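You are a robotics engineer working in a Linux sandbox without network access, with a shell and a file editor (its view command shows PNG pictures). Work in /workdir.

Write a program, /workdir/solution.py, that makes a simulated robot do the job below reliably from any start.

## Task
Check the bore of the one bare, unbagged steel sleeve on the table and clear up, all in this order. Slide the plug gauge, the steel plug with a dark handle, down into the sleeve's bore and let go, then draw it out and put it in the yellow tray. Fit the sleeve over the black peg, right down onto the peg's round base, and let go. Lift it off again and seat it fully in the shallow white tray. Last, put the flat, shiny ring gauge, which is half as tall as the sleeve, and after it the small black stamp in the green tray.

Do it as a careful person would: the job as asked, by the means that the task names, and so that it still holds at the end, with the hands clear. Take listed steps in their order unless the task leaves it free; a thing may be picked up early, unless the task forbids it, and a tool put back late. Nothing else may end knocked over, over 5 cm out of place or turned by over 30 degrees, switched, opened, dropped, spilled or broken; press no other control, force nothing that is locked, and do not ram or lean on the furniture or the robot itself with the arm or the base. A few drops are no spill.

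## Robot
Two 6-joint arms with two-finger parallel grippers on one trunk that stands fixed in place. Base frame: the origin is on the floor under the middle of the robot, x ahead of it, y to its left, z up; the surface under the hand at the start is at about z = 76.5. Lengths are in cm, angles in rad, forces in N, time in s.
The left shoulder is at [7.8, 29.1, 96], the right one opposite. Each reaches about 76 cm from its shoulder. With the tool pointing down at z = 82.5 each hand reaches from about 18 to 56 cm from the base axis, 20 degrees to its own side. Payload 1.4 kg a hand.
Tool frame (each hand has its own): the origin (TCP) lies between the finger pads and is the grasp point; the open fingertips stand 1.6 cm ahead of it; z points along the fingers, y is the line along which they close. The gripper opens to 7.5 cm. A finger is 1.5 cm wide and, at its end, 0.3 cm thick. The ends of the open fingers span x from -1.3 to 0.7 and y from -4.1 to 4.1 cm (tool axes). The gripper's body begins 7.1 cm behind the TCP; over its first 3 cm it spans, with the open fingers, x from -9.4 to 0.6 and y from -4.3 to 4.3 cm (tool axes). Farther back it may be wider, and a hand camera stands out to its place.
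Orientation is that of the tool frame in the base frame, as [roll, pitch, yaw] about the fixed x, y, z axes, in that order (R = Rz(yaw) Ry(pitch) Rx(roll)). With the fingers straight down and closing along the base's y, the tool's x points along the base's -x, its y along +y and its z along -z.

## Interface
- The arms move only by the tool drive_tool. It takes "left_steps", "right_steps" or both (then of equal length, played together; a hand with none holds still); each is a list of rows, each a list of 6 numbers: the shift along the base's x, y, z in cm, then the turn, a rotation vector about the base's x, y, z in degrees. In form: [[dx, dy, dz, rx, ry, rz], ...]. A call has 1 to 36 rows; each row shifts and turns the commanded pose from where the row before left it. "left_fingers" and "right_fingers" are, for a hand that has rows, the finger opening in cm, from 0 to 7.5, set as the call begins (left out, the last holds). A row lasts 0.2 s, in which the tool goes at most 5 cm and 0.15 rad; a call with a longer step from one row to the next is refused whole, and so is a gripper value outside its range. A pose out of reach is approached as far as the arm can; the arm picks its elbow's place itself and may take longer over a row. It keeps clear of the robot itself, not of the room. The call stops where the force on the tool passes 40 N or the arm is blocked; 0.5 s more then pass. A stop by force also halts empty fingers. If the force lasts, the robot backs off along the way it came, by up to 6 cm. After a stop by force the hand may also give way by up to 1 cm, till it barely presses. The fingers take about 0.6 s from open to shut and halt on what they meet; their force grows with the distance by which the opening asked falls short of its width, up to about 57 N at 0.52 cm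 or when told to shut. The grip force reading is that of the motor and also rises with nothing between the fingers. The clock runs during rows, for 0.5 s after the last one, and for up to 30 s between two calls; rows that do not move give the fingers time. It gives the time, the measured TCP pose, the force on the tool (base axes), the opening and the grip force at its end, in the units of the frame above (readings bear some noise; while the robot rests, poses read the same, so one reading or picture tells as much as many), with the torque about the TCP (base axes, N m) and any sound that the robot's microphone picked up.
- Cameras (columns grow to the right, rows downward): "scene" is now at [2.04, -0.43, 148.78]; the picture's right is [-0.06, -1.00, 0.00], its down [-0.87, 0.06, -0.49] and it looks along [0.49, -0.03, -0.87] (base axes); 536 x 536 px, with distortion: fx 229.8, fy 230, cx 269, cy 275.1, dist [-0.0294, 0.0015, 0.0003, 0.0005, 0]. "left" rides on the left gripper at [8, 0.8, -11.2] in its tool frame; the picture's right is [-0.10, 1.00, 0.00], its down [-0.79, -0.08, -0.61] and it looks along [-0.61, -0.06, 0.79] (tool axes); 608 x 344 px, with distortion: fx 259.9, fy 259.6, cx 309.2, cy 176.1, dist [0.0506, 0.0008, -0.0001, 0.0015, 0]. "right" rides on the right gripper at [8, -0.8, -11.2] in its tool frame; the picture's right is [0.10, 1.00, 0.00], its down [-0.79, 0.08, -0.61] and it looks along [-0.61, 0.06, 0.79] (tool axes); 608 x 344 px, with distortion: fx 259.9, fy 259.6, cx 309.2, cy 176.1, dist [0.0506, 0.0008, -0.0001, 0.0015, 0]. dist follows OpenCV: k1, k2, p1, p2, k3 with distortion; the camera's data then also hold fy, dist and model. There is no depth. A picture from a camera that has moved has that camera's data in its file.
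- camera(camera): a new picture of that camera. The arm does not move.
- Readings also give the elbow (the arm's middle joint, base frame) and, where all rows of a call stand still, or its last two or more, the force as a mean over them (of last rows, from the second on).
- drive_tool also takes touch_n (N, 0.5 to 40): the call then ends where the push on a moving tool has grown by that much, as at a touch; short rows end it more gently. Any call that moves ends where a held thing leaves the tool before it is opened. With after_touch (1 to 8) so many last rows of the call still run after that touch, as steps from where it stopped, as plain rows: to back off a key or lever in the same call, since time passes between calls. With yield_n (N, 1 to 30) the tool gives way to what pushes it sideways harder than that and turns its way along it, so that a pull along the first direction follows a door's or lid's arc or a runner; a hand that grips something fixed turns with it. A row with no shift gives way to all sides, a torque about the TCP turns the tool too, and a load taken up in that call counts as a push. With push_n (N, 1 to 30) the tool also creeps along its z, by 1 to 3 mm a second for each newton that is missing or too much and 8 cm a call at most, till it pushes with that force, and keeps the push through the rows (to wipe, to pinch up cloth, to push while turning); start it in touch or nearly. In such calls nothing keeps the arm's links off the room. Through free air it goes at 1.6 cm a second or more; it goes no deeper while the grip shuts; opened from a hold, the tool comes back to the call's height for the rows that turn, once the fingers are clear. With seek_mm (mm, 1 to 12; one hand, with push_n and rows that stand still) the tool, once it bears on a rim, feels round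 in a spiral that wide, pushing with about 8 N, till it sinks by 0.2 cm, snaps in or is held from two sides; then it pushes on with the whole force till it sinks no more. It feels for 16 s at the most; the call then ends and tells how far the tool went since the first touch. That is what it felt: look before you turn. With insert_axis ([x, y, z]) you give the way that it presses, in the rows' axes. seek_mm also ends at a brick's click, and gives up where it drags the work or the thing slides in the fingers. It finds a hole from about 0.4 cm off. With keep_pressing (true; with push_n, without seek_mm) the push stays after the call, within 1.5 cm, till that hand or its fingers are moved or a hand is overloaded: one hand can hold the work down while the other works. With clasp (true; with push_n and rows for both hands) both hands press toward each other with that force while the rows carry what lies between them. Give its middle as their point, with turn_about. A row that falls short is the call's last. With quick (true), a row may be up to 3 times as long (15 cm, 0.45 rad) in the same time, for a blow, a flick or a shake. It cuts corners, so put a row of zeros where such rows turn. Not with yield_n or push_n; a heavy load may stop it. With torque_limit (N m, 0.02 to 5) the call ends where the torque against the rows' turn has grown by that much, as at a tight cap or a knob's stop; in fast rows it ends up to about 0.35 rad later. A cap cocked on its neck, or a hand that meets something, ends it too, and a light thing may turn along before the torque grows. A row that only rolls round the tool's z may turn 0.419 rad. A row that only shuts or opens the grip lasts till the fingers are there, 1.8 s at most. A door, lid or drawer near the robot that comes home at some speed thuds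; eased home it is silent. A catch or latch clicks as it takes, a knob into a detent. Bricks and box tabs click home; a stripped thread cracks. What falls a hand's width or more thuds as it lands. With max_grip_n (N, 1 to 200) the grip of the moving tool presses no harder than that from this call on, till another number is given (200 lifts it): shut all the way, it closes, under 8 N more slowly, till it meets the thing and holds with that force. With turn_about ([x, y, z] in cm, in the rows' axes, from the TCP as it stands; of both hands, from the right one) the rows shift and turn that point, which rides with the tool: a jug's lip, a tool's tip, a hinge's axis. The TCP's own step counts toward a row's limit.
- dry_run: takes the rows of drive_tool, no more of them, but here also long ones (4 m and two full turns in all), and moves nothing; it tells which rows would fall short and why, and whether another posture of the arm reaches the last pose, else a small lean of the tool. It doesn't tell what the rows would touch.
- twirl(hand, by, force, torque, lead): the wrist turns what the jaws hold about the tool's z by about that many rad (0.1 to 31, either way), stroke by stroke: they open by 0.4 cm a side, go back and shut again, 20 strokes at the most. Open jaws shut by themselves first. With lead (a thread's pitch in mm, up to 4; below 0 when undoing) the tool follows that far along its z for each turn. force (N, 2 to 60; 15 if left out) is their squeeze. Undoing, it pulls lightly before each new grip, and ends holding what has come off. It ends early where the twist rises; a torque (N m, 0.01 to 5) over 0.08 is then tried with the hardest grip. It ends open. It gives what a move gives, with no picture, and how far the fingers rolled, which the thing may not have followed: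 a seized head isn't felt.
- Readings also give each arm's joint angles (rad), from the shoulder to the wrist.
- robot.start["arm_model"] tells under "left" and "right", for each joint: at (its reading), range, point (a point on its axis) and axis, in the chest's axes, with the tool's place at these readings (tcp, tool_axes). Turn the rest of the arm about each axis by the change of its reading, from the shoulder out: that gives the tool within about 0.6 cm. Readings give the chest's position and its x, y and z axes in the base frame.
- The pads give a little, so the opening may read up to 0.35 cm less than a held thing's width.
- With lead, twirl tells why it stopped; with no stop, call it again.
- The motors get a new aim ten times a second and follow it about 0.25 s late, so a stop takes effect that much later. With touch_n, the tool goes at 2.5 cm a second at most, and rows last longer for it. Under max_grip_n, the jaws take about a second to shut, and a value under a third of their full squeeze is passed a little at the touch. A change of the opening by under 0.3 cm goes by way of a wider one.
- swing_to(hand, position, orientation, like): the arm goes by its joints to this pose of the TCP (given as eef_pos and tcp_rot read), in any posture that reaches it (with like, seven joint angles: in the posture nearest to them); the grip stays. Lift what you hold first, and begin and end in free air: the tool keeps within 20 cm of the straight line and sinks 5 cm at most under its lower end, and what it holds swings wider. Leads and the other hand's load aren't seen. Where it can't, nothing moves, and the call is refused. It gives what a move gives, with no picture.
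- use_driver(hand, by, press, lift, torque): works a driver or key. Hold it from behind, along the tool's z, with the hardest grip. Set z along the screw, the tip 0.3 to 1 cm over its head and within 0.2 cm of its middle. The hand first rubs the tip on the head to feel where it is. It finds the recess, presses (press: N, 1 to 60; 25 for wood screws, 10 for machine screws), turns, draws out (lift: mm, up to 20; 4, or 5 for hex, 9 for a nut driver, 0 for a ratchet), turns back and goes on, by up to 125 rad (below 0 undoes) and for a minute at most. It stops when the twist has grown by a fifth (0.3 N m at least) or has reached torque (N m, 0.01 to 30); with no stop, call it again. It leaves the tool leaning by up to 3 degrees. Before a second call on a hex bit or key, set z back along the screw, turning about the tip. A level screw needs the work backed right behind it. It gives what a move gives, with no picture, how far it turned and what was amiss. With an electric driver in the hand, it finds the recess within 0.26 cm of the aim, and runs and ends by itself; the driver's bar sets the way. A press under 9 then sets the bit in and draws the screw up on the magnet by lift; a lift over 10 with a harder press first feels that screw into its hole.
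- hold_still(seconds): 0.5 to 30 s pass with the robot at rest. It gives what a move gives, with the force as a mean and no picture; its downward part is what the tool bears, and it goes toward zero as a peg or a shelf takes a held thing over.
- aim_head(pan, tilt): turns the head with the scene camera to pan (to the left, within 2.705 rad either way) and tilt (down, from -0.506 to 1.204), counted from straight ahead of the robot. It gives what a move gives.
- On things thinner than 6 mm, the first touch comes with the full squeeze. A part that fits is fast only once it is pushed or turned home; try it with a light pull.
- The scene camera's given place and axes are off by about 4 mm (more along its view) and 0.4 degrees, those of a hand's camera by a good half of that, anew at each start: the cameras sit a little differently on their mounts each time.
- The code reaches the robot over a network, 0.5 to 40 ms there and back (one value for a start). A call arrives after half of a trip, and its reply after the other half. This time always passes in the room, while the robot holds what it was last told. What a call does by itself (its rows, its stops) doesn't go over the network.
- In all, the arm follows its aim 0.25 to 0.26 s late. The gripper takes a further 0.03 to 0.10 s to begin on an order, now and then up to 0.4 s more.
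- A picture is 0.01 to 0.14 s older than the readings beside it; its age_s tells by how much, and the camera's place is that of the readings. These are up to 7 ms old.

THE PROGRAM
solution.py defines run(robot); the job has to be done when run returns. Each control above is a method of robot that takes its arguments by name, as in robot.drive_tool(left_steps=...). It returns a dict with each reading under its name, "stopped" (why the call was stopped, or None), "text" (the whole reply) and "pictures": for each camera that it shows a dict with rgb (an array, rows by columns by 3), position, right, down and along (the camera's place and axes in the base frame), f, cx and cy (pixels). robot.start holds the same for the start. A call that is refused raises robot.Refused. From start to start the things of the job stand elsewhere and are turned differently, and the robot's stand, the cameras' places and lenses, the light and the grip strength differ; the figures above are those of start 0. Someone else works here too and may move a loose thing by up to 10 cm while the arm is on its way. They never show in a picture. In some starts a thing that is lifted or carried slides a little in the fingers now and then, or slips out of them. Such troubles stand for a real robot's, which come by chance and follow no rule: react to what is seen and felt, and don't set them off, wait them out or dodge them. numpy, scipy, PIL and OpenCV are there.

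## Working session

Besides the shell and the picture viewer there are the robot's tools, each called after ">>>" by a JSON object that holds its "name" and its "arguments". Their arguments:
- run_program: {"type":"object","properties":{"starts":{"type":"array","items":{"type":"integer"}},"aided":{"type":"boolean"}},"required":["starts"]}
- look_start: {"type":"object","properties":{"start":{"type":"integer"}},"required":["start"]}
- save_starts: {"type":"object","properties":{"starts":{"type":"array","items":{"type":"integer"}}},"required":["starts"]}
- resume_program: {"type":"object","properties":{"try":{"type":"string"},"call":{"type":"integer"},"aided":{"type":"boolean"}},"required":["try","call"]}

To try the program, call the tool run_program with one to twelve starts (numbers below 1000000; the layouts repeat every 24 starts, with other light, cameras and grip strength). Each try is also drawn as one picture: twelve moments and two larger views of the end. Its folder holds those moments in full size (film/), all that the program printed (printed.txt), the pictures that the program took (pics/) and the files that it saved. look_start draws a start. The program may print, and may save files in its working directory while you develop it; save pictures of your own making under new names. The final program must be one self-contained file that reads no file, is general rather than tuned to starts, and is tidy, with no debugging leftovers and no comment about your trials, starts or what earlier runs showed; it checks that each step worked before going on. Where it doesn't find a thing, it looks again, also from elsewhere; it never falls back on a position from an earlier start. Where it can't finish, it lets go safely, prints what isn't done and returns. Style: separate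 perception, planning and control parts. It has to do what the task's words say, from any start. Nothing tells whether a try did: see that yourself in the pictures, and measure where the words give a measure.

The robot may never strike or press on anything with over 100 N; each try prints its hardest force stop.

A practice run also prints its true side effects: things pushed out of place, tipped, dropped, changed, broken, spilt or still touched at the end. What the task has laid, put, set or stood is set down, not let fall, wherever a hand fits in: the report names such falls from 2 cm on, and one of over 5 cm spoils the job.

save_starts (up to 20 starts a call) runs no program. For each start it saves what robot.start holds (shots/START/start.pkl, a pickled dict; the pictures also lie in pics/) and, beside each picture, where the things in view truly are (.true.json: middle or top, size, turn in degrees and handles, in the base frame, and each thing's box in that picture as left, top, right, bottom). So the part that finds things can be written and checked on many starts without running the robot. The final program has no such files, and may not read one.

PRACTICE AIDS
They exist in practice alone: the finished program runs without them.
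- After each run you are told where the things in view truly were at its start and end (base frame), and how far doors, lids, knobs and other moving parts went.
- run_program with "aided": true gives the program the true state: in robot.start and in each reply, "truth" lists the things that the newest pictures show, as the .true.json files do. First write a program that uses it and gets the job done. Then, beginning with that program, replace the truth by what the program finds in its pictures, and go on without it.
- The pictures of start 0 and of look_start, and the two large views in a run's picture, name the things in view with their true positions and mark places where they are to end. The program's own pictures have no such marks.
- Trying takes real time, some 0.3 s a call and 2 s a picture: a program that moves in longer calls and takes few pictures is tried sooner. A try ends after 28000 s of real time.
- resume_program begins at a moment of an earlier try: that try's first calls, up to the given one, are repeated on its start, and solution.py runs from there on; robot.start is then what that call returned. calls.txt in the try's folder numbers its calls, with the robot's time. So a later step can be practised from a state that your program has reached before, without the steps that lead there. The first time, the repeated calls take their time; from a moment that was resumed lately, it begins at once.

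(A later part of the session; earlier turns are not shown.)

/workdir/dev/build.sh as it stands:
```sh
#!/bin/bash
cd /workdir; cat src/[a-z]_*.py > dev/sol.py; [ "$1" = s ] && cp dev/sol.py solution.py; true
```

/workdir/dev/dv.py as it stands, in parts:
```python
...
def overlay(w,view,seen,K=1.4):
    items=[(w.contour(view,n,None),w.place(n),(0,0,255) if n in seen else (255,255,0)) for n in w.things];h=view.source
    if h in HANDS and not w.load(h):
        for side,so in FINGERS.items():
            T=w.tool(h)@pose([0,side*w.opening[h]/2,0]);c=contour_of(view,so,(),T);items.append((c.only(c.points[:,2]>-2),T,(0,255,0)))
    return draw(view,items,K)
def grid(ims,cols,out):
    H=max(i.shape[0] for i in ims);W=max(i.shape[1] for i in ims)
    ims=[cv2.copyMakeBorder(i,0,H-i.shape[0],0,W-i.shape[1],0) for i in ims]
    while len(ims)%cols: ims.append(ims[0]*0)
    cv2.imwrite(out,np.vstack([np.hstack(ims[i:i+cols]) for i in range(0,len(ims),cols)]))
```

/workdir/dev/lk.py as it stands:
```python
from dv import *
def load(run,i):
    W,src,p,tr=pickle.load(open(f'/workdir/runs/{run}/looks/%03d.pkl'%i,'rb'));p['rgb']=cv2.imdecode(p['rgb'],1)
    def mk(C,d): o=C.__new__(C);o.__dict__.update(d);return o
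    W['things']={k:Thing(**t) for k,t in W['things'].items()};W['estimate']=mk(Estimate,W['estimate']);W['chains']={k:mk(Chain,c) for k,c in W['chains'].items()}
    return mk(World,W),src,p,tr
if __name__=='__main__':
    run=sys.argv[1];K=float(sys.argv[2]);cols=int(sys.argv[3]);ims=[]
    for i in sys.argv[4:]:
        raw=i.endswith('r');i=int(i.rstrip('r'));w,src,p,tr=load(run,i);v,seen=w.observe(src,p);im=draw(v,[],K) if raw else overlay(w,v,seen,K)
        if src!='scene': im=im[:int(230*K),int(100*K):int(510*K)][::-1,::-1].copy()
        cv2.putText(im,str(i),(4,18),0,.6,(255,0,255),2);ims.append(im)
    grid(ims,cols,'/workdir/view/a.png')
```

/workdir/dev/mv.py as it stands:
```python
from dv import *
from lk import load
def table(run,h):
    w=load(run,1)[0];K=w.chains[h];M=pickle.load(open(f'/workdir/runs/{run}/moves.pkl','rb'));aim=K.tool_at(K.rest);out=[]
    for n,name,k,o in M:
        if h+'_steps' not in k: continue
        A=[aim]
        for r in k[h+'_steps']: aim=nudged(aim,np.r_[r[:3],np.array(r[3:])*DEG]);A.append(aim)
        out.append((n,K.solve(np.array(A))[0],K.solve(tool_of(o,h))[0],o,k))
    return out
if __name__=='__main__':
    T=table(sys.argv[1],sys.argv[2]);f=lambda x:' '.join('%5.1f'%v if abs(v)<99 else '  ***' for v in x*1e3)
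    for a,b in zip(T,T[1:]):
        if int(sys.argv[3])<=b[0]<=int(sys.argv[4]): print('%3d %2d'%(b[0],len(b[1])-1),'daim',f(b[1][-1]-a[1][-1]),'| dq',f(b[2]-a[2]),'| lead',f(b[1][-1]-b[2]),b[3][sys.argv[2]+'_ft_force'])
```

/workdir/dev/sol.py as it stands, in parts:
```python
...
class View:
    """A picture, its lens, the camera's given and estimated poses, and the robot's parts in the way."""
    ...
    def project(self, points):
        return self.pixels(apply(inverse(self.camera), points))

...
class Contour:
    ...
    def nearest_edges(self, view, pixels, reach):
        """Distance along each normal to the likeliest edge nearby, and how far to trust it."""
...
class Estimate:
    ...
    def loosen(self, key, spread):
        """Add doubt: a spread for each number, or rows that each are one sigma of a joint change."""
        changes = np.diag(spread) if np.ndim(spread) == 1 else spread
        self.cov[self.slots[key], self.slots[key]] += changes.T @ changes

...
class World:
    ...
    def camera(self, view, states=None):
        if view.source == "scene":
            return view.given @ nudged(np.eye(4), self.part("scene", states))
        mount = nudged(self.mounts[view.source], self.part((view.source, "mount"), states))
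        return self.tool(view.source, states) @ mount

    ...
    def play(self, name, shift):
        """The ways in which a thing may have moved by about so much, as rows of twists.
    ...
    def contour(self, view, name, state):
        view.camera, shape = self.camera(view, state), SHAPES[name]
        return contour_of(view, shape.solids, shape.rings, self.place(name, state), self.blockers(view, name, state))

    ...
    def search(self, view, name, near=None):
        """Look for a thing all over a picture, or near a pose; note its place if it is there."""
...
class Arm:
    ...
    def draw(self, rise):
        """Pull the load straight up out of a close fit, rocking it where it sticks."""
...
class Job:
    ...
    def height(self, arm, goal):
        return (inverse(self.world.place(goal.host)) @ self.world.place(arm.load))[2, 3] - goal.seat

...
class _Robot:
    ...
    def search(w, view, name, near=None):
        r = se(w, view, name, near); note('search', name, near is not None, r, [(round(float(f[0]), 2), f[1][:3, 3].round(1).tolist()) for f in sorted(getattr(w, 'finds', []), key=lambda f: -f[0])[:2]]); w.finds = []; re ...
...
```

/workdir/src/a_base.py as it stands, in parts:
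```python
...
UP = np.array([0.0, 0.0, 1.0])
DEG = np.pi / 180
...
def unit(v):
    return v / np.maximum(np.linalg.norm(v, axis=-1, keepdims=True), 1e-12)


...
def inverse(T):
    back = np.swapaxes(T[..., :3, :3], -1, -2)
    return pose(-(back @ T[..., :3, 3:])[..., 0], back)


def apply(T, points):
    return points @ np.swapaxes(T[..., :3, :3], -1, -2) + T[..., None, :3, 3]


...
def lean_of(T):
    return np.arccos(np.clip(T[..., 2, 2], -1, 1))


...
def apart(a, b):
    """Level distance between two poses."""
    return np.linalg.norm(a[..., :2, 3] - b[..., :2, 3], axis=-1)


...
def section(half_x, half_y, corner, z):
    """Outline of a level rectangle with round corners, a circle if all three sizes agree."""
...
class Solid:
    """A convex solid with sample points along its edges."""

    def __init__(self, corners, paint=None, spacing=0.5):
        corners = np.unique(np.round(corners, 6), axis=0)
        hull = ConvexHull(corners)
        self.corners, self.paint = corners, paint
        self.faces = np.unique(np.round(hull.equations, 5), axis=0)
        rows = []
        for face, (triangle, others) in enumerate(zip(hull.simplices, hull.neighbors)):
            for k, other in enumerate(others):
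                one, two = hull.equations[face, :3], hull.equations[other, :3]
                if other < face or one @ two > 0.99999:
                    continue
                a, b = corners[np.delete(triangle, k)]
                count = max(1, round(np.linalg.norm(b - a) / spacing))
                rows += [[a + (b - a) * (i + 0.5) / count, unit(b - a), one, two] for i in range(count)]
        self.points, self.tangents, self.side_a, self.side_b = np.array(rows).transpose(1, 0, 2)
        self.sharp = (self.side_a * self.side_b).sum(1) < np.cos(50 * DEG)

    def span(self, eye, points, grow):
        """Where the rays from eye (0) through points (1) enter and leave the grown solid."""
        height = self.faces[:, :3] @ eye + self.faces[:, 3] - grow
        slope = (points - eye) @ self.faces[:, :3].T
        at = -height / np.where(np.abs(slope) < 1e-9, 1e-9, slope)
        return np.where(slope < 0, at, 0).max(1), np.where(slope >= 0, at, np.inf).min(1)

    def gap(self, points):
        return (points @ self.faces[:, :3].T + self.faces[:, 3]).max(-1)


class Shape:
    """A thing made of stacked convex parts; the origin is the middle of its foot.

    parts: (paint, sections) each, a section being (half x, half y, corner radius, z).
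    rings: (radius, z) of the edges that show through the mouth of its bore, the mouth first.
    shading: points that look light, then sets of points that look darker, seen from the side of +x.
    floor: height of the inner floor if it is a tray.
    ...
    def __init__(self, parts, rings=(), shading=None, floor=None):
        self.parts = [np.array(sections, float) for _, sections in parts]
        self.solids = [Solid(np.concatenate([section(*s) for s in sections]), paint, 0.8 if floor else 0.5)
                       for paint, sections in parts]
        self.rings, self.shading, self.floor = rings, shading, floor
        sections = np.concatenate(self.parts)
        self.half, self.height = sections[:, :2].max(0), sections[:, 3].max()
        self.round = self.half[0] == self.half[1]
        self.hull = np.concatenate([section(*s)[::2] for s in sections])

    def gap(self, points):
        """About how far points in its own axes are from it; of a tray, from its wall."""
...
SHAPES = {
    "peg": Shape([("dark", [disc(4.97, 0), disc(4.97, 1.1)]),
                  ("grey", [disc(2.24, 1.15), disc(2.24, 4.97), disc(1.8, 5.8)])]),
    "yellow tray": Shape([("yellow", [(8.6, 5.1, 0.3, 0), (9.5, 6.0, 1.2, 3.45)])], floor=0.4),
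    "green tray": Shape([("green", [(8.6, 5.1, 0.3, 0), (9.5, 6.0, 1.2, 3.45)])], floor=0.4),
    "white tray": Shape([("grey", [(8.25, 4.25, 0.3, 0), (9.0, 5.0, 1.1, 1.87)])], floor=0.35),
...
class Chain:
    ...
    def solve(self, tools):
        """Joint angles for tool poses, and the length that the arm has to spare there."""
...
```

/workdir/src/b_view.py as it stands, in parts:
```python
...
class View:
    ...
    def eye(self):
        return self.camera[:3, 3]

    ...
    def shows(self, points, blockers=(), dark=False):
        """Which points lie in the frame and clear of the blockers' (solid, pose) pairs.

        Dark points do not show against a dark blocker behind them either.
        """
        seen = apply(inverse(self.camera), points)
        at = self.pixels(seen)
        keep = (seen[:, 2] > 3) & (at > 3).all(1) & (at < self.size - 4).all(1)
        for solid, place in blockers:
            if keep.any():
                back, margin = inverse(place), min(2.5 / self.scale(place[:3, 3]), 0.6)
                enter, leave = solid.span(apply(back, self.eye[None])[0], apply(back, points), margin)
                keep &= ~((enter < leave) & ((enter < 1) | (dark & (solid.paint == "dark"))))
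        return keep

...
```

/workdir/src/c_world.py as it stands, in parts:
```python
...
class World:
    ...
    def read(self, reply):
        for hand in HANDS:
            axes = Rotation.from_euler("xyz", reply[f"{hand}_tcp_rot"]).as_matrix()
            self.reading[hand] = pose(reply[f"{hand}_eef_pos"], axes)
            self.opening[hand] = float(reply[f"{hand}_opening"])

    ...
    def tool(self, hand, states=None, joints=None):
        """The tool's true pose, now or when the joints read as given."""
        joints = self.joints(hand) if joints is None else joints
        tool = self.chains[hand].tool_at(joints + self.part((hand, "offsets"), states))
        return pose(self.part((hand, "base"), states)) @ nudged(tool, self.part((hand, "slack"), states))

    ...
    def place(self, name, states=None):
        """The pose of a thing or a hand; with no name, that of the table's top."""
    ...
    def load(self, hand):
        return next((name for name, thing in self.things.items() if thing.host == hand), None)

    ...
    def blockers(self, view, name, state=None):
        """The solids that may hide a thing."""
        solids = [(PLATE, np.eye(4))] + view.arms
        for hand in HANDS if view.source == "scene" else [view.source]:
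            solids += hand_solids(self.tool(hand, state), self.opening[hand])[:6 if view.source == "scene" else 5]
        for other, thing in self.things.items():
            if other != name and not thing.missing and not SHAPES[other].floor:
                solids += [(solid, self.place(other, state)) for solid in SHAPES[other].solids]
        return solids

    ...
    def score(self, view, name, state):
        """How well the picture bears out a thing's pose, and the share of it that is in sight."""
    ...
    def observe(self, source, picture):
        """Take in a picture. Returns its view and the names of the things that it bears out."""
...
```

View /workdir/view/a.png

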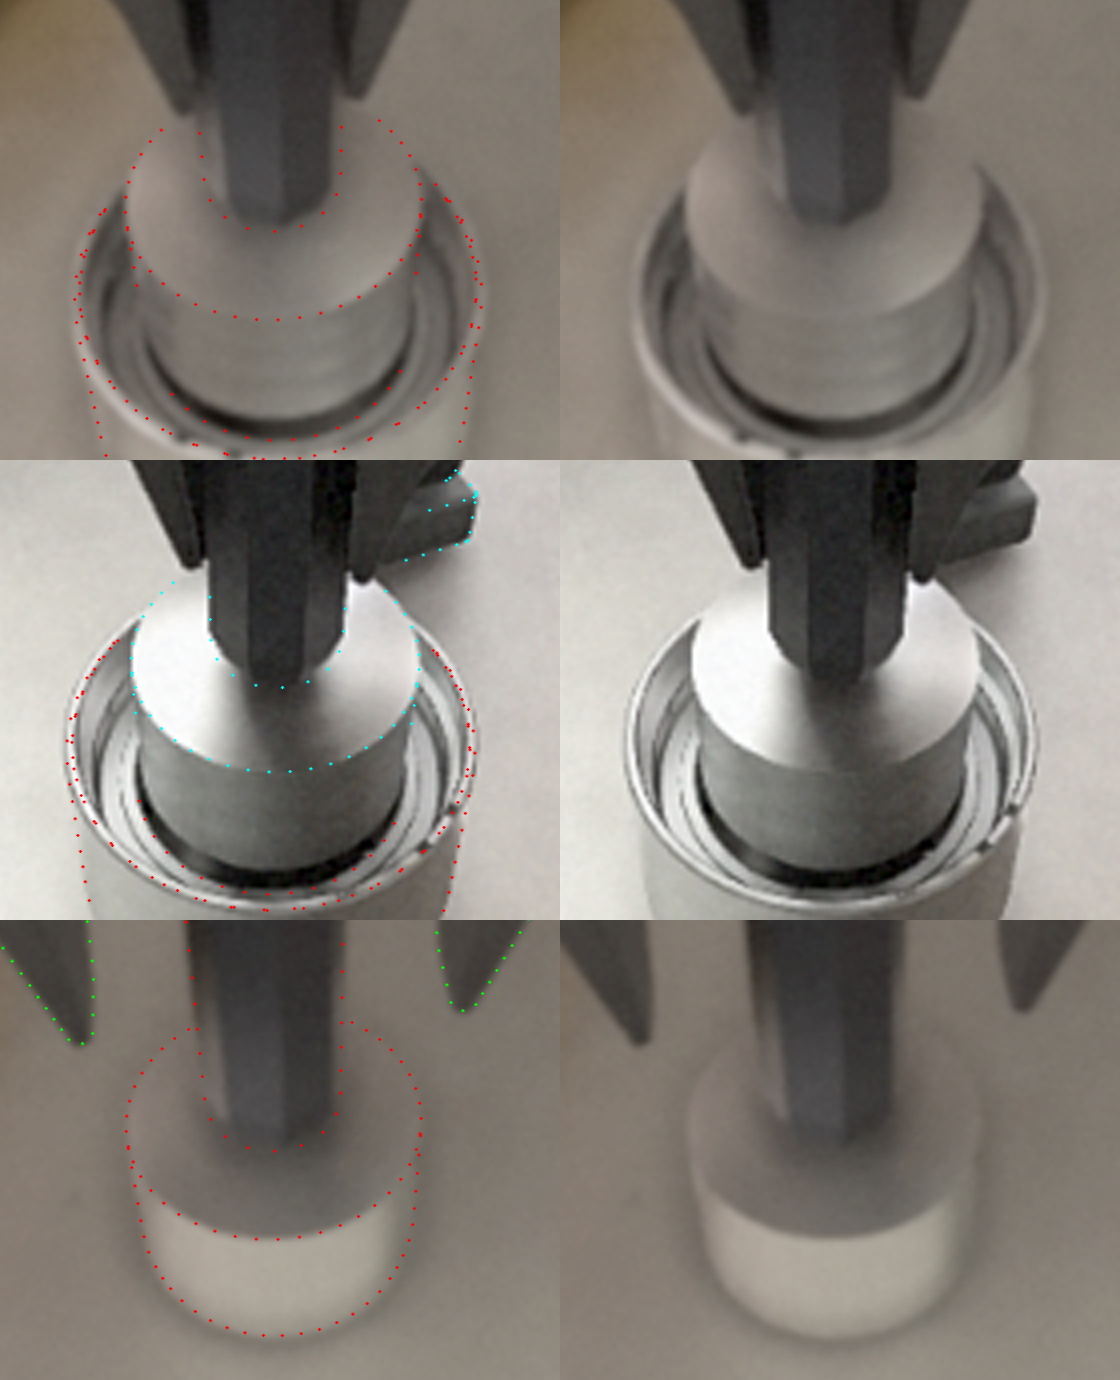

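```bash
cd /workdir; python - <<'E'
import re
def sub(f,a,b,c=1):
    s=open(f).read(); assert s.count(a)>=1,(f,a); open(f,'w').write(s.replace(a,b) if c==0 else s.replace(a,b,c))
A='src/a_base.py';B='src/b_view.py';C='src/c_world.py'
sub(A,'''    """A convex solid with sample points along its edges."""

    def __init__(self, corners, paint=None, spacing=0.5):''','''    """A convex solid with sample points along its edges; it may be hollow and open above a height."""

    def __init__(self, corners, paint=None, spacing=0.5, hollow=np.inf):''')
sub(A,"self.corners, self.paint = corners, paint","self.corners, self.paint, self.hollow = corners, paint, hollow")
sub(A,'''    def gap(self, points):
        return (points @ self.faces[:, :3].T + self.faces[:, 3]).max(-1)
''','''    def gap(self, points):
        return (points @ self.faces[:, :3].T + self.faces[:, 3]).max(-1)

    def covers(self, eye, points, margin):
        """Which points an eye sees in line with the solid, and which of them lie behind its surface."""
        enter, leave = self.span(eye, points, np.where(self.faces[:, 2] > 0.9, -0.1, margin))
        in_line, within = enter < leave, (enter < leave) & (leave > 1) & (points[:, 2] > self.hollow)
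        within[within] = self.gap(eye + enter[within, None] * (points[within] - eye) - 0.3 * UP) < -0.25
        return in_line, in_line & (enter < 1) & ~within
''')
sub(A,'''        self.solids = [Solid(np.concatenate([section(*s) for s in sections]), paint, 0.8 if floor else 0.5)
''','''        hollow = (floor or (rings[-1][1] if rings else np.inf)) - 0.2
        self.solids = [Solid(np.concatenate([section(*s) for s in sections]), paint, 0.8 if floor else 0.5, hollow)
''')
sub(B,'''                enter, leave = solid.span(apply(back, self.eye[None])[0], apply(back, points), margin)
                keep &= ~((enter < leave) & ((enter < 1) | (dark & (solid.paint == "dark"))))
''','''                in_line, hidden = solid.covers(apply(back, self.eye[None])[0], apply(back, points), margin)
                keep &= ~(hidden | (in_line & dark & (solid.paint == "dark")))
''')
sub(C,"if other != name and not thing.missing and not SHAPES[other].floor:","if other != name and not thing.missing:")
E
dev/build.sh; cd dev; cat > rp.py <<'E'
from lk import *
def replay(run,first,last,w=None):
    for i in range(first,last+1):
        w2,src,p,tr=load(run,i)
        if w is None: w=w2
        else: w.reading,w.opening=w2.reading,w2.opening
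        v,seen=w.observe(src,p)
        yield i,w,v,seen,tr,w2
def refresh(w): pass
if __name__=='__main__':
  for run,a,b in (('010_start8',15,22),('011_start12',6,8),('011_start10',6,8),('011_start7',6,8),('010_start1',6,8)):
    for i,w,v,seen,tr,w2 in replay(run,a,b):
        if not w.load(v.source): continue
        T=w.tool(v.source);h=unit(-T[:3,0]*[1,1,0]);F=np.array([h,np.cross(UP,h),UP])
        rel=F@(w.place('plug')[:3,3]-w.place('sleeve')[:3,3])
        held=(inverse(T)@w.place('plug'))[:3,3]; old=(inverse(w2.tool(v.source))@w2.place('plug'))[:3,3]
        print(run,i,rel,'held',held,'old prior',old,'lean %.1f'%(lean_of(w.place('plug'))/DEG),np.round(w.score(v,'plug',None),2),np.round(w.slip,2))
E
OMP_NUM_THREADS=1 python rp.py
```

```text
010_start8 15 [13.74 -3.4   5.26] held [ 1.43 -0.01  6.24] old prior [ 1.43 -0.01  6.24] lean 1.1 [0.28 0.66] [0.28 0.29]
010_start8 16 [-0.24 -0.28  6.23] held [ 1.44 -0.    6.24] old prior [ 1.43 -0.01  6.25] lean 0.3 [0.28 0.66] [0.29 0.28]
010_start8 17 [-0.08  0.01  4.22] held [ 1.42 -0.    6.24] old prior [ 1.43 -0.    6.24] lean 0.2 [0.39 0.66] [0.39 0.39]
010_start8 18 [-0.13  0.03  2.8 ] held [ 1.44 -0.    6.24] old prior [ 1.42 -0.    6.25] lean 0.4 [0.45 0.66] [0.46 0.45]
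010_start8 19 [0.09 0.07 2.82] held [ 1.44 -0.    6.24] old prior [ 1.43 -0.    6.25] lean 0.1 [0.46 0.66] [0.46 0.46]
010_start8 20 [-0.23  0.12  2.75] held [ 1.43 -0.    6.24] old prior [1.44 0.   6.24] lean 0.2 [0.43 0.66] [0.43 0.44]
010_start8 21 [0.07 0.1  2.86] held [1.44 0.   6.24] old prior [1.45 0.   6.24] lean 0.3 [0.45 0.66] [0.46 0.46]
010_start8 22 [0.18 0.   2.81] held [1.44 0.   6.24] old prior [1.45 0.   6.24] lean 0.3 [0.45 0.66] [0.45 0.46]
011_start12 6 [ 0.34 -0.29  6.03] held [-0.18  0.    6.31] old prior [-0.18  0.    6.31] lean 0.5 [0.45 0.6 ] [0.46 0.46]
011_start12 7 [ 0.02 -0.19  4.15] held [-0.18  0.    6.31] old prior [-0.18  0.    6.31] lean 0.3 [0.38 0.6 ] [0.32 0.38]
011_start12 8 [ 0.17 -0.16  2.75] held [-0.17  0.    6.32] old prior [-0.18  0.    6.31] lean 0.4 [0.46 0.6 ] [0.48 0.46]
011_start10 6 [ 1.01 -1.45  5.77] held [1.29 0.   6.15] old prior [1.29 0.   6.15] lean 0.8 [0.48 0.64] [0.48 0.49]
011_start10 7 [-0.02 -0.23  4.03] held [1.29 0.   6.14] old prior [1.28 0.   6.17] lean 0.5 [0.5  0.65] [0.52 0.52]
011_start10 8 [ 0.12 -0.24  2.86] held [1.29 0.   6.14] old prior [1.28 0.   6.17] lean 0.3 [0.47 0.65] [0.48 0.49]
011_start7 6 [ 0.43 -0.49  6.07] held [-0.34 -0.01  6.4 ] old prior [-0.34 -0.01  6.4 ] lean 0.3 [0.48 0.59] [0.5 0.5]
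011_start7 7 [-0.06  0.09  4.28] held [-0.34 -0.01  6.41] old prior [-0.34 -0.01  6.4 ] lean 0.3 [0.39 0.59] [0.4  0.41]
011_start7 8 [0.17 0.02 2.8 ] held [-0.33 -0.01  6.41] old prior [-0.34 -0.01  6.41] lean 0.1 [0.47 0.59] [0.47 0.48]
010_start1 6 [-0.4   0.1   6.31] held [-0.19  0.    6.43] old prior [-0.19  0.    6.43] lean 0.1 [0.43 0.61] [0.44 0.46]
010_start1 7 [0.   0.04 4.18] held [-0.19  0.    6.43] old prior [-0.19  0.    6.43] lean 0.2 [0.42 0.61] [0.44 0.43]
010_start1 8 [ 0.13 -0.03  2.69] held [-0.18  0.    6.44] old prior [-0.19  0.    6.43] lean 0.2 [0.51 0.61] [0.53 0.51]
```

```bash
cd /workdir/dev; cat > c1.py <<'E'
from lk import *
import re,glob
def seated(runs):
    for run in runs:
        L=open(f'/workdir/runs/{run}/dev.txt').read().split('\n')
        for k,l in enumerate(L):
            if ' seated ' in l:
                m=[re.search(r'look (\d+) ',x) for x in L[:k]];i=int([x for x in m if x][-1].group(1))
                yield run,i
if __name__=='__main__':
  for run,i in seated(['010_start1','010_start4','010_start7','010_start8','010_start9']):
    w,src,p,tr=load(run,i);n=w.load(src)
    if n not in('plug','sleeve'): continue
    host={'plug':'sleeve','sleeve':'peg'}[n]
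    if apart(w.place(n),w.place(host))>2: continue
    w.estimate.loosen(host,w.play(host,.2))
    v,seen=w.observe(src,p)
    T=w.tool(src);h=unit(-T[:3,0]*[1,1,0]);F=np.array([h,np.cross(UP,h),UP])
    print(run,i,n,F@(w.place(n)[:3,3]-w.place(host)[:3,3]),'lean %.1f'%(lean_of(w.place(n))/DEG),'pitch %.0f'%(180-lean_of(T)/DEG),seen)
E
OMP_NUM_THREADS=1 python c1.py; cat cal4.py | head -60
```

```text
010_start1 9 plug [0.05 0.   0.05] lean 0.2 pitch 0 ['peg', 'white tray', 'sleeve', 'plug']
010_start1 26 sleeve [-0.01 -0.    1.22] lean 1.0 pitch 6 ['peg', 'yellow tray', 'green tray', 'white tray', 'stamp', 'sleeve']
010_start4 11 plug [0.05 0.03 0.03] lean 0.3 pitch 10 ['peg', 'white tray', 'ring', 'sleeve', 'plug']
010_start4 30 sleeve [0.16 0.03 1.13] lean 0.0 pitch 30 ['peg', 'white tray', 'stamp', 'sleeve']
010_start7 15 plug [0.05 0.   0.14] lean 0.5 pitch 0 ['peg', 'white tray', 'ring', 'sleeve', 'plug']
010_start7 34 sleeve [ 0.01 -0.02  1.23] lean 0.6 pitch 16 ['peg', 'green tray', 'white tray', 'sleeve']
010_start8 72 plug [-0.13  0.06  0.14] lean 0.5 pitch 15 ['peg', 'yellow tray', 'white tray', 'sleeve', 'plug']
010_start8 91 sleeve [0.13 0.03 0.93] lean 0.3 pitch 2 ['peg', 'white tray', 'sleeve']
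010_start9 11 plug [0.02 0.   0.17] lean 0.2 pitch 1 ['peg', 'yellow tray', 'white tray', 'stamp', 'ring', 'sleeve', 'plug']
010_start9 29 sleeve [ 0.12 -0.03  1.14] lean 0.3 pitch 24 ['peg', 'yellow tray', 'green tray', 'white tray', 'sleeve']
from dv import *
import kin0,cal1
poses=pickle.load(open('dev/poses.pkl','rb'))
def frames(K,q):
    R=np.eye(3);t=np.zeros(3);P=[];A=[]
    for p,a,d in zip(K.P,K.A,q-K.q0):
        P.append(R@p+t);A.append(R@a);Q=turn(a*d);t=t+R@(p-Q@p);R=R@Q
    return np.array(P),np.array(A)
for run in('004_start0','004_start4','004_start13'):
    T,S=shots(run);st=S[0][3]
    for h in('right','left'):
        K=kin0.Kin(st['arm_model'][h],np.array(st['chest position']));Y=[];F=[];I=[]
        for i,(t,c,p,o) in enumerate(S):
            if c==h and (run,i) in poses:
                v=View(p);tool=tool_of(o,c);mount=inverse(tool)@v.camera;v.camera=poses[run,i]@mount
                tl,ss=cal1.refine(v,T,poses[run,i],mount,7.5,T,(2,2));poses[run,i]=tl
                if len(ss)<3: continue
                q=np.array(o[h+'_joint angles'])[[0,1,3,4,5,6]];P,A=frames(K,q);tcp=tool[:3,3];R=tool[:3,:3]
                J=np.c_[np.cross(A,tcp-P),A].T;B=np.zeros((6,6));B[:3,:3]=R;B[3:,3:]=R
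                W=tcp-4.3*R[:,0]-12*R[:,2];ms=[((P[1]+P[2])/2,1.2,1),(P[2],.4,1),((P[2]+P[3])/2,.8,2),(P[3],.4,2),(P[4],.4,3),(W,.9,5)]
                tau=np.array([sum(m*np.cross(x-P[j],-UP)@A[j] for x,m,k in ms if k>=j) for j in range(6)])/50
                Y.append(twist_between(tool,tl));F.append((J,B,J*tau,np.eye(6)));I.append(i)
        Y=np.array(Y);w=np.r_[1,1,1,1/DEG/3,1/DEG/3,1/DEG/3]
        print(run,h,len(Y))
        for name,sel in(('world const',[3]),('tool const',[1]),('joint',[0]),('joint+tool',[0,1]),('joint+tool+flex',[0,1,2]),('all',[0,1,2,3])):
            X=np.array([np.concatenate([f[k] for k in sel],1) for f in F]);sg=np.concatenate([[np.full(6,.03),np.r_[.4,.4,.4,.03,.03,.03],np.full(6,.02),np.r_[.4,.4,.4,.01,.01,.01]][k] for k in sel])
            A=(X*w[:,None]).reshape(-1,X.shape[2]);x=np.linalg.solve(A.T@A+np.diag((.1/sg)**2),A.T@(Y*w).ravel());r=Y-X@x
            print('  %-16s'%name,r[:,:3].std(0),r[:,3:].std(0)/DEG,(x[:6]/DEG,x[6:9],x[9:12]/DEG,x[12:18]/DEG) if name=='joint+tool+flex' else '')
pickle.dump(poses,open('dev/poses.pkl','wb'))
```

```bash
cd /workdir; grep -E "plan plug sleeve|enter 1\.|enter 0\." runs/010_*/dev.txt | uniq -f1 | cut -c1-150; grep -B4 "enter" runs/010_start7/dev.txt | head -30 | cut -c1-200;  cd dev; python mv.py 010_start7 right 18 24
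```

```text
runs/010_start1/dev.txt:[4] plan plug sleeve right pitch 0 heading 22 w 2.10
runs/010_start1/dev.txt:[6] plan plug sleeve right pitch 0 heading 15 w 2.10
runs/010_start1/dev.txt:[22] enter 1.16 [ 0.06 -0.03 -1.16  0.    0.    0.  ]
runs/010_start11/dev.txt:[3] plan plug sleeve left pitch 15 heading 22 w 2.10
runs/010_start11/dev.txt:[12] plan plug sleeve left pitch 20 heading 22 w 2.10
runs/010_start4/dev.txt:[3] plan plug sleeve right pitch 10 heading 38 w 2.10
runs/010_start4/dev.txt:[5] plan plug sleeve right pitch 10 heading 30 w 2.10
runs/010_start4/dev.txt:[27] enter 1.13 [-0.09  0.   -1.13 -0.    0.    0.  ]
runs/010_start7/dev.txt:[4] plan plug sleeve right pitch 0 heading 22 w 2.10
runs/010_start7/dev.txt:[6] plan plug sleeve right pitch 0 heading 30 w 2.10
runs/010_start7/dev.txt:[49] enter 1.18 [ 0.06  0.02 -1.18 -0.    0.   -0.  ]
runs/010_start8/dev.txt:[21] plan plug sleeve left pitch 15 heading -30 w 2.10
runs/010_start8/dev.txt:[243] enter 1.03 [ 0.1  -0.03 -1.04 -0.   -0.01 -0.  ]
runs/010_start9/dev.txt:[4] plan plug sleeve right pitch 0 heading 15 w 2.10
runs/010_start9/dev.txt:[33] enter 1.19 [-0.01  0.03 -1.19 -0.    0.   -0.01]
[18]   reach 1.31->0.12 (tol 0.15) in 1
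[19] look 7 right d0.06/0.3 peg 0.62/1.0[0.0 0.4 0.0] whi 0.66/0.6 rin 0.70/0.7[-0.0 0.6 0.0] sle 0.50/0.6[0.0 0.4 0.0] plu 0.38/0.6[0.0 0.3 0.2 t0/0] slip 0.41/0.40
[22]   reach 0.81->0.05 (tol 0.10) in 3
[23] look 8 right d0.07/0.1 peg 0.60/1.0[0.0 0.4 0.0] whi 0.70/0.5 rin 0.69/0.7[-0.0 0.6 0.0] sle 0.56/0.6[0.0 0.4 0.0] plu 0.45/0.4[-0.0 0.3 0.2 t0/0] slip 0.49/0.47
[24] enter 2.12 [-0.08 -0.05 -2.12 -0.    0.01 -0.  ]
[26]   reach 0.41->0.05 (tol 0.10) in 2
[27] look 9 right d0.10/0.1 peg 0.59/1.0[0.0 0.4 0.0] whi 0.67/0.5 rin 0.69/0.7[-0.0 0.6 0.0] sle 0.53/0.6[0.0 0.4 0.0] plu 0.47/0.4[-0.0 0.3 0.1 t0/0] slip 0.49/0.47
[28] enter 2.19 [-0.15 -0.21 -2.19 -0.01  0.01 -0.  ]
[30]   reach 0.40->0.06 (tol 0.10) in 2
[31] look 10 right d0.07/0.1 peg 0.59/1.0[0.0 0.4 0.0] whi 0.67/0.5 rin 0.69/0.7[-0.0 0.6 0.0] sle 0.54/0.6[0.0 0.4 0.0] plu 0.48/0.4[0.0 0.3 0.1 t0/0] slip 0.49/0.48
[32] enter 2.21 [-0.17 -0.36 -2.21 -0.01  0.01 -0.  ]
[36]   reach 0.62->0.13 (tol 0.10) in 4
[37] look 11 right d0.06/0.1 peg 0.60/1.0[0.0 0.4 0.1] whi 0.68/0.5 rin 0.68/0.7[-0.0 0.6 0.0] sle 0.54/0.6[0.0 0.3 0.0] plu 0.46/0.4[0.1 0.3 0.2 t0/0] slip 0.48/0.47
[38]   reach 0.18->0.05 (tol 0.10) in 1
[39] look 12 right d0.09/0.1 peg 0.59/1.0[0.0 0.3 0.1] whi 0.69/0.5 rin 0.69/0.7[0.0 0.6 0.0] sle 0.51/0.6[0.0 0.3 0.0] plu 0.47/0.4[0.0 0.3 0.2 t0/0] slip 0.49/0.47
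[40] enter 2.21 [-0.17 -0.15 -2.2  -0.01  0.01 -0.  ]
[44]   reach 0.51->0.16 (tol 0.10) in 4
[45] look 13 right d0.06/0.3 peg 0.60/1.0[0.0 0.4 0.1] whi 0.68/0.5 rin 0.71/0.8[-0.0 0.7 0.0] sle 0.56/0.6[0.0 0.3 0.0] plu 0.46/0.4[-0.0 0.4 0.2 t0/0] slip 0.47/0.46
[47]   reach 0.23->0.03 (tol 0.10) in 2
[48] look 14 right d0.06/0.2 peg 0.60/1.0[-0.0 0.4 0.1] whi 0.67/0.5 rin 0.71/0.7[-0.0 0.7 0.0] sle 0.56/0.6[0.0 0.4 0.0] plu 0.45/0.4[-0.0 0.3 0.1 t0/0] slip 0.46/0.45
[49] enter 1.18 [ 0.06  0.02 -1.18 -0.    0.   -0.  ]
--
[94] look 29 right d0.16/0.2 peg 0.56/0.7[-0.0 0.4 0.1] whi 0.68/0.4 sta? 0.17/0.4[0.0 0.4 -0.1] rin 0.58/0.6[-0.0 0.8 0.0] sle 0.63/0.9[0.0 0.4 0.2 t0/1] slip 0.66/0.64
[97] look 30 right d0.26/0.2 peg 0.57/0.6[-0.0 0.3 0.1] gre 0.48/0.6 whi 0.58/0.4 sta 0.39/1.0[0.0 0.4 -0.1] sle 0.60/0.9[-0.0 0.3 0.1 t1/0] slip 0.63/0.60
[101]   reach 1.61->0.09 (tol 0.10) in 4
[102] look 31 right d0.13/0.1 peg 0.57/0.5[-0.0 0.3 0.1] gre 0.52/0.5 whi 0.56/0.4 sta 0.39/1.0[0.1 0.4 -0.1] sle 0.56/0.9[-0.0 0.4 0.1 t1/0] slip 0.60/0.58
[103] enter 3.71 [ 0.03 -0.01 -3.71 -0.   -0.    0.  ]
 18  7 daim   9.3 -35.9   *** -95.1  -0.2  14.0 | dq   6.4 -12.8  97.4 -90.6   0.1   4.4 | lead   4.5 -32.7  -8.3  15.8   3.8   4.0 [5.2, 2.6, -3.6]
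 20  4 daim   1.9  36.7  31.9 -48.3   0.5   6.2 | dq   4.8   5.8  34.9 -51.7   0.1   4.8 | lead   1.6  -1.8 -11.3  19.1   4.2   5.4 [0.2, 0.0, -2.4]
 21  2 daim  -4.5   3.9 -11.9   7.4   0.0   1.8 | dq  -1.5  12.8  -5.9   7.0   1.3   3.5 | lead  -1.5 -10.8 -17.3  19.5   2.9   3.7 [-3.9, -3.5, -4.2]
 22  2 daim   2.0 -28.0   4.9  -5.3   0.0  -2.9 | dq  -0.1  -3.8   0.5  -0.7  -2.0   0.9 | lead   0.7 -34.9 -13.0  15.0   4.9  -0.1 [4.3, 2.3, -5.0]
 24 10 daim  -3.8  47.4  36.7 -52.9   0.3  -3.9 | dq  -1.8   5.4  14.5 -27.9   1.9  -0.8 | lead  -1.4   7.0   9.2 -10.0   3.4  -3.3 [1.2, 0.9, 2.3]
```

```bash
cd /workdir/dev; cat > zm.py <<'E'
from lk import *
# zm.py K name run:i ...
K=int(sys.argv[1]);n=sys.argv[2].replace('_',' ');ims=[]
for a in sys.argv[3:]:
    run,i=a.split(':');w,src,p,tr=load(run,int(i));v,seen=w.observe(src,p)
    print(a,{m:np.round(w.score(v,m,None),2).tolist() for m in w.things if w.score(v,m,None)[1]>.2},seen)
    q=v.project(apply(w.place(n),SHAPES[n].hull));lo=q.min(0).astype(int)-12;hi=q.max(0).astype(int)+12
    for im in (overlay(w,v,seen,K),draw(v,[],K)):
        im=cv2.copyMakeBorder(im,400,400,400,400,0)[400+K*max(lo[1],-9):400+K*hi[1],400+K*lo[0]:400+K*hi[0]]
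        ims.append(im[::-1,::-1].copy() if src!='scene' else im)
grid(ims,2,'/workdir/view/a.png')
E
OMP_NUM_THREADS=1 python zm.py 3 sleeve 010_start9:33 010_start9:32 010_start4:30
```

```text
010_start9:33 {'peg': [0.43, 1.0], 'yellow tray': [0.18, 0.34], 'green tray': [0.46, 0.73], 'white tray': [0.41, 0.46], 'sleeve': [0.13, 1.0]} ['peg', 'green tray', 'white tray']
010_start9:32 {'peg': [0.56, 0.56], 'yellow tray': [0.41, 0.23], 'green tray': [0.47, 0.73], 'white tray': [0.53, 0.46], 'sleeve': [0.56, 0.71]} ['peg', 'yellow tray', 'green tray', 'white tray', 'sleeve']
010_start4:30 {'peg': [0.54, 0.73], 'green tray': [0.29, 0.49], 'white tray': [0.58, 0.4], 'stamp': [0.42, 0.39], 'sleeve': [0.54, 0.6]} ['peg', 'white tray', 'stamp', 'sleeve']
```

View /workdir/view/a.png

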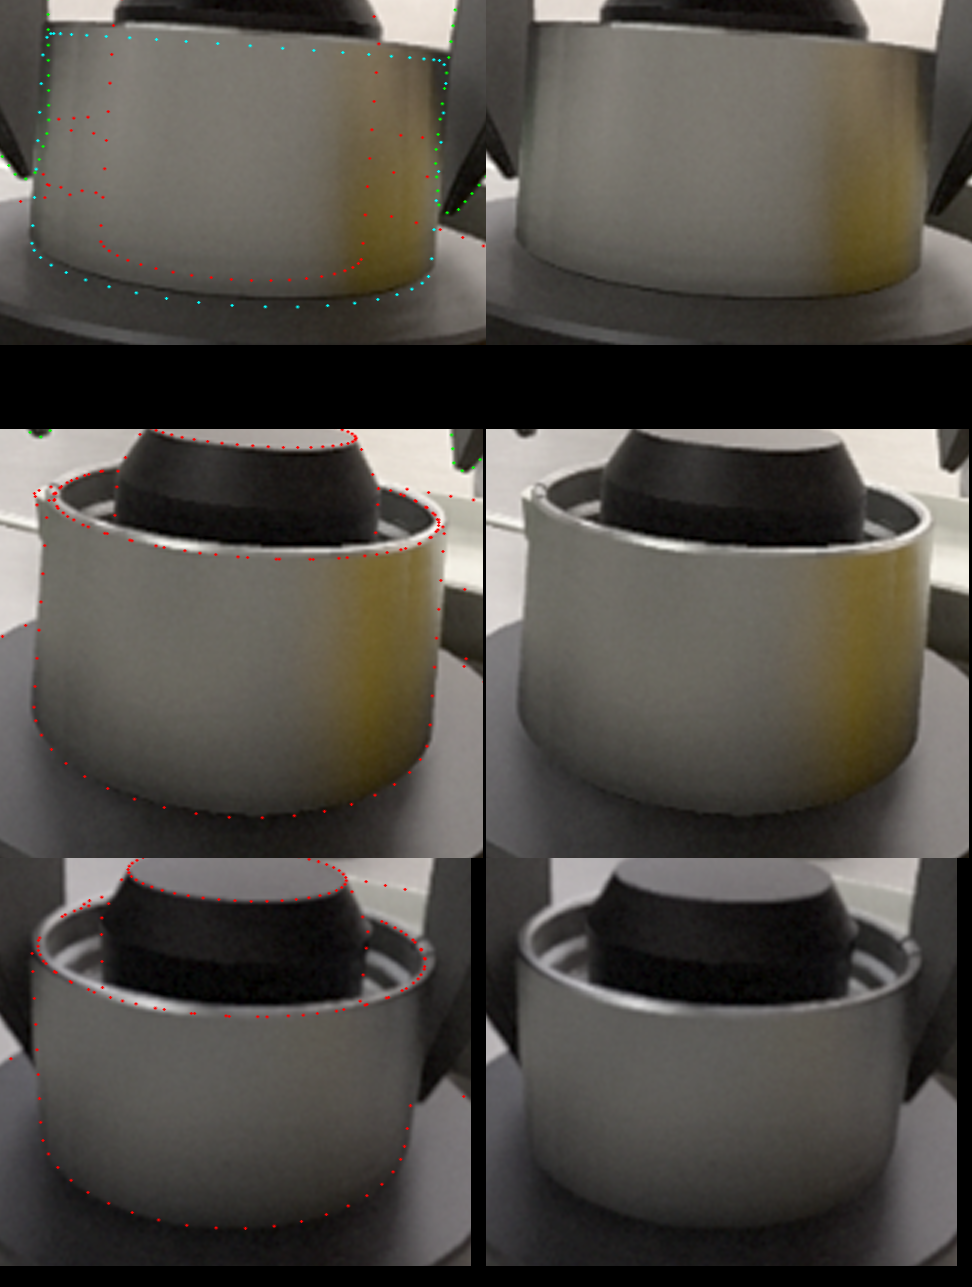

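```bash
cd /workdir/dev; cat > res.py <<'E'
from lk import *
import glob,collections
def looks(runs,names,near=24):
    for run in runs:
        for f in sorted(glob.glob(f'/workdir/runs/{run}/looks/*.pkl')):
            i=int(f[-7:-4]);w,src,p,tr=load(run,i)
            if src=='scene': continue
            v=View(src,p);v.camera=w.camera(v)
            ok=[n for n in names if n in w.things and not w.things[n].missing and np.linalg.norm(w.place(n)[:3,3]-v.eye)<near and w.score(v,n,None)[1]>.5]
            if ok: yield run,i,w,src,p,ok
if __name__=='__main__':
  G=collections.defaultdict(list);names=sys.argv[1].split(',')
  for k,(run,i,w,src,p,ok) in enumerate(looks(['010_start1','010_start4','010_start7','010_start9'],names)):
    for n in ok: w.estimate.loosen(n,np.r_[.08,.08,.08,0,0,0])
    v,seen=w.observe(src,p)
    for n in ok:
        if n not in seen: continue
        c=w.contour(v,n,None);T=w.place(n);eye=apply(inverse(T),v.eye[None])[0];px=v.project(apply(T,c.points))
        miss,trust=c.nearest_edges(v,px,3);r=np.linalg.norm(c.points[:,:2],axis=1);out=np.c_[unit(c.points[:,:2]),0*r]
        dr=((v.project(apply(T,c.points+.01*out))-px)*c.normals).sum(1)*100;dz=((v.project(apply(T,c.points+.01*UP))-px)*c.normals).sum(1)*100
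        zs=np.unique(np.r_[np.concatenate(SHAPES[n].parts)[:,3],[z for _,z in SHAPES[n].rings]])
        for j in np.where(trust>.3)[0]:
            z=c.points[j,2];on=np.abs(zs-z).min()<1e-3
            key=(n,round(float(z),2) if on else 'side %.1f'%zs[zs<z].max(),round(float(r[j]),1) if on else 0)
            G[key].append((dr[j],dz[j],miss[j],trust[j]))
  for key in sorted(G,key=str):
    a=np.array(G[key]);W=a[:,3].copy();x=np.zeros(2)
    for _ in range(6):
        e=a[:,2]-a[:,:2]@x;W=a[:,3]/(1+(e/.8)**2);x=np.linalg.solve(a[:,:2].T@(a[:,:2]*W[:,None])+300*np.eye(2),a[:,:2].T@(W*a[:,2]))
    print(key,len(a),'dr %.3f dz %.3f'%tuple(x),'mad %.2f'%np.median(np.abs(e)))
E
OMP_NUM_THREADS=1 python res.py peg,sleeve > /tmp/r1 & OMP_NUM_THREADS=1 python res.py plug,ring > /tmp/r2; wait; cat /tmp/r1 /tmp/r2;  OMP_NUM_THREADS=1 python zm.py 2 peg 010_start9:33 010_start9:55 010_start4:27 010_start4:36
```

```text
('peg', 'side 0.0', 0) 159 dr -0.004 dz 0.000 mad 0.17
('peg', 'side 1.1', 0) 244 dr 0.005 dz -0.000 mad 0.39
('peg', 'side 5.0', 0) 153 dr 0.005 dz 0.003 mad 0.38
('peg', 0.0, 5.0) 438 dr 0.002 dz 0.006 mad 0.12
('peg', 1.1, 5.0) 409 dr 0.003 dz 0.036 mad 0.15
('peg', 1.15, 2.2) 81 dr 0.005 dz -0.004 mad 0.14
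('peg', 4.97, 2.2) 134 dr 0.033 dz 0.001 mad 0.58
('peg', 5.8, 1.8) 1675 dr 0.001 dz -0.004 mad 0.14
('sleeve', 'side 0.0', 0) 1079 dr 0.017 dz 0.000 mad 0.37
('sleeve', 'side 2.1', 0) 374 dr 0.023 dz -0.000 mad 0.40
('sleeve', 'side 3.3', 0) 123 dr -0.009 dz -0.007 mad 0.42
('sleeve', 0.0, 3.4) 1925 dr -0.002 dz 0.001 mad 0.38
('sleeve', 2.15, 2.3) 1302 dr -0.018 dz -0.010 mad 0.60
('sleeve', 3.3, 3.4) 921 dr -0.046 dz 0.031 mad 0.63
('sleeve', 3.42, 3.3) 8473 dr 0.002 dz 0.003 mad 0.41
('plug', 'side 0.0', 0) 100 dr 0.020 dz -0.005 mad 0.17
('plug', 'side 0.3', 0) 531 dr -0.019 dz -0.000 mad 0.32
('plug', 'side 2.9', 0) 705 dr 0.004 dz 0.000 mad 0.35
('plug', 0.0, 2.2) 632 dr 0.034 dz 0.068 mad 0.14
('plug', 0.3, 2.3) 384 dr -0.003 dz -0.052 mad 0.27
('plug', 10.85, 1.0) 304 dr -0.042 dz 0.032 mad 0.32
('plug', 2.6, 2.3) 2000 dr -0.003 dz -0.004 mad 0.19
('plug', 2.9, 1.0) 318 dr -0.079 dz 0.052 mad 0.75
('ring', 'side 0.0', 0) 345 dr -0.013 dz 0.000 mad 0.39
('ring', 0.0, 3.1) 816 dr 0.004 dz 0.034 mad 0.20
('ring', 1.83, 1.5) 2157 dr 0.011 dz -0.007 mad 0.12
('ring', 1.83, 3.1) 2326 dr 0.004 dz 0.003 mad 0.11
010_start9:33 {'peg': [0.43, 1.0], 'yellow tray': [0.18, 0.34], 'green tray': [0.46, 0.73], 'white tray': [0.41, 0.46], 'sleeve': [0.13, 1.0]} ['peg', 'green tray', 'white tray']
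010_start9:55 {'green tray': [0.54, 0.81], 'white tray': [0.75, 0.56], 'sleeve': [0.64, 0.92]} ['green tray', 'white tray', 'sleeve']
010_start4:27 {'peg': [0.53, 0.61], 'green tray': [0.47, 0.88], 'white tray': [0.58, 0.46], 'stamp': [0.44, 0.67], 'sleeve': [0.64, 0.9]} ['peg', 'green tray', 'white tray', 'stamp', 'sleeve']
010_start4:36 {'peg': [0.53, 0.22], 'yellow tray': [0.44, 0.21], 'white tray': [0.67, 0.59], 'sleeve': [0.55, 0.94]} ['peg', 'yellow tray', 'white tray', 'sleeve']
```

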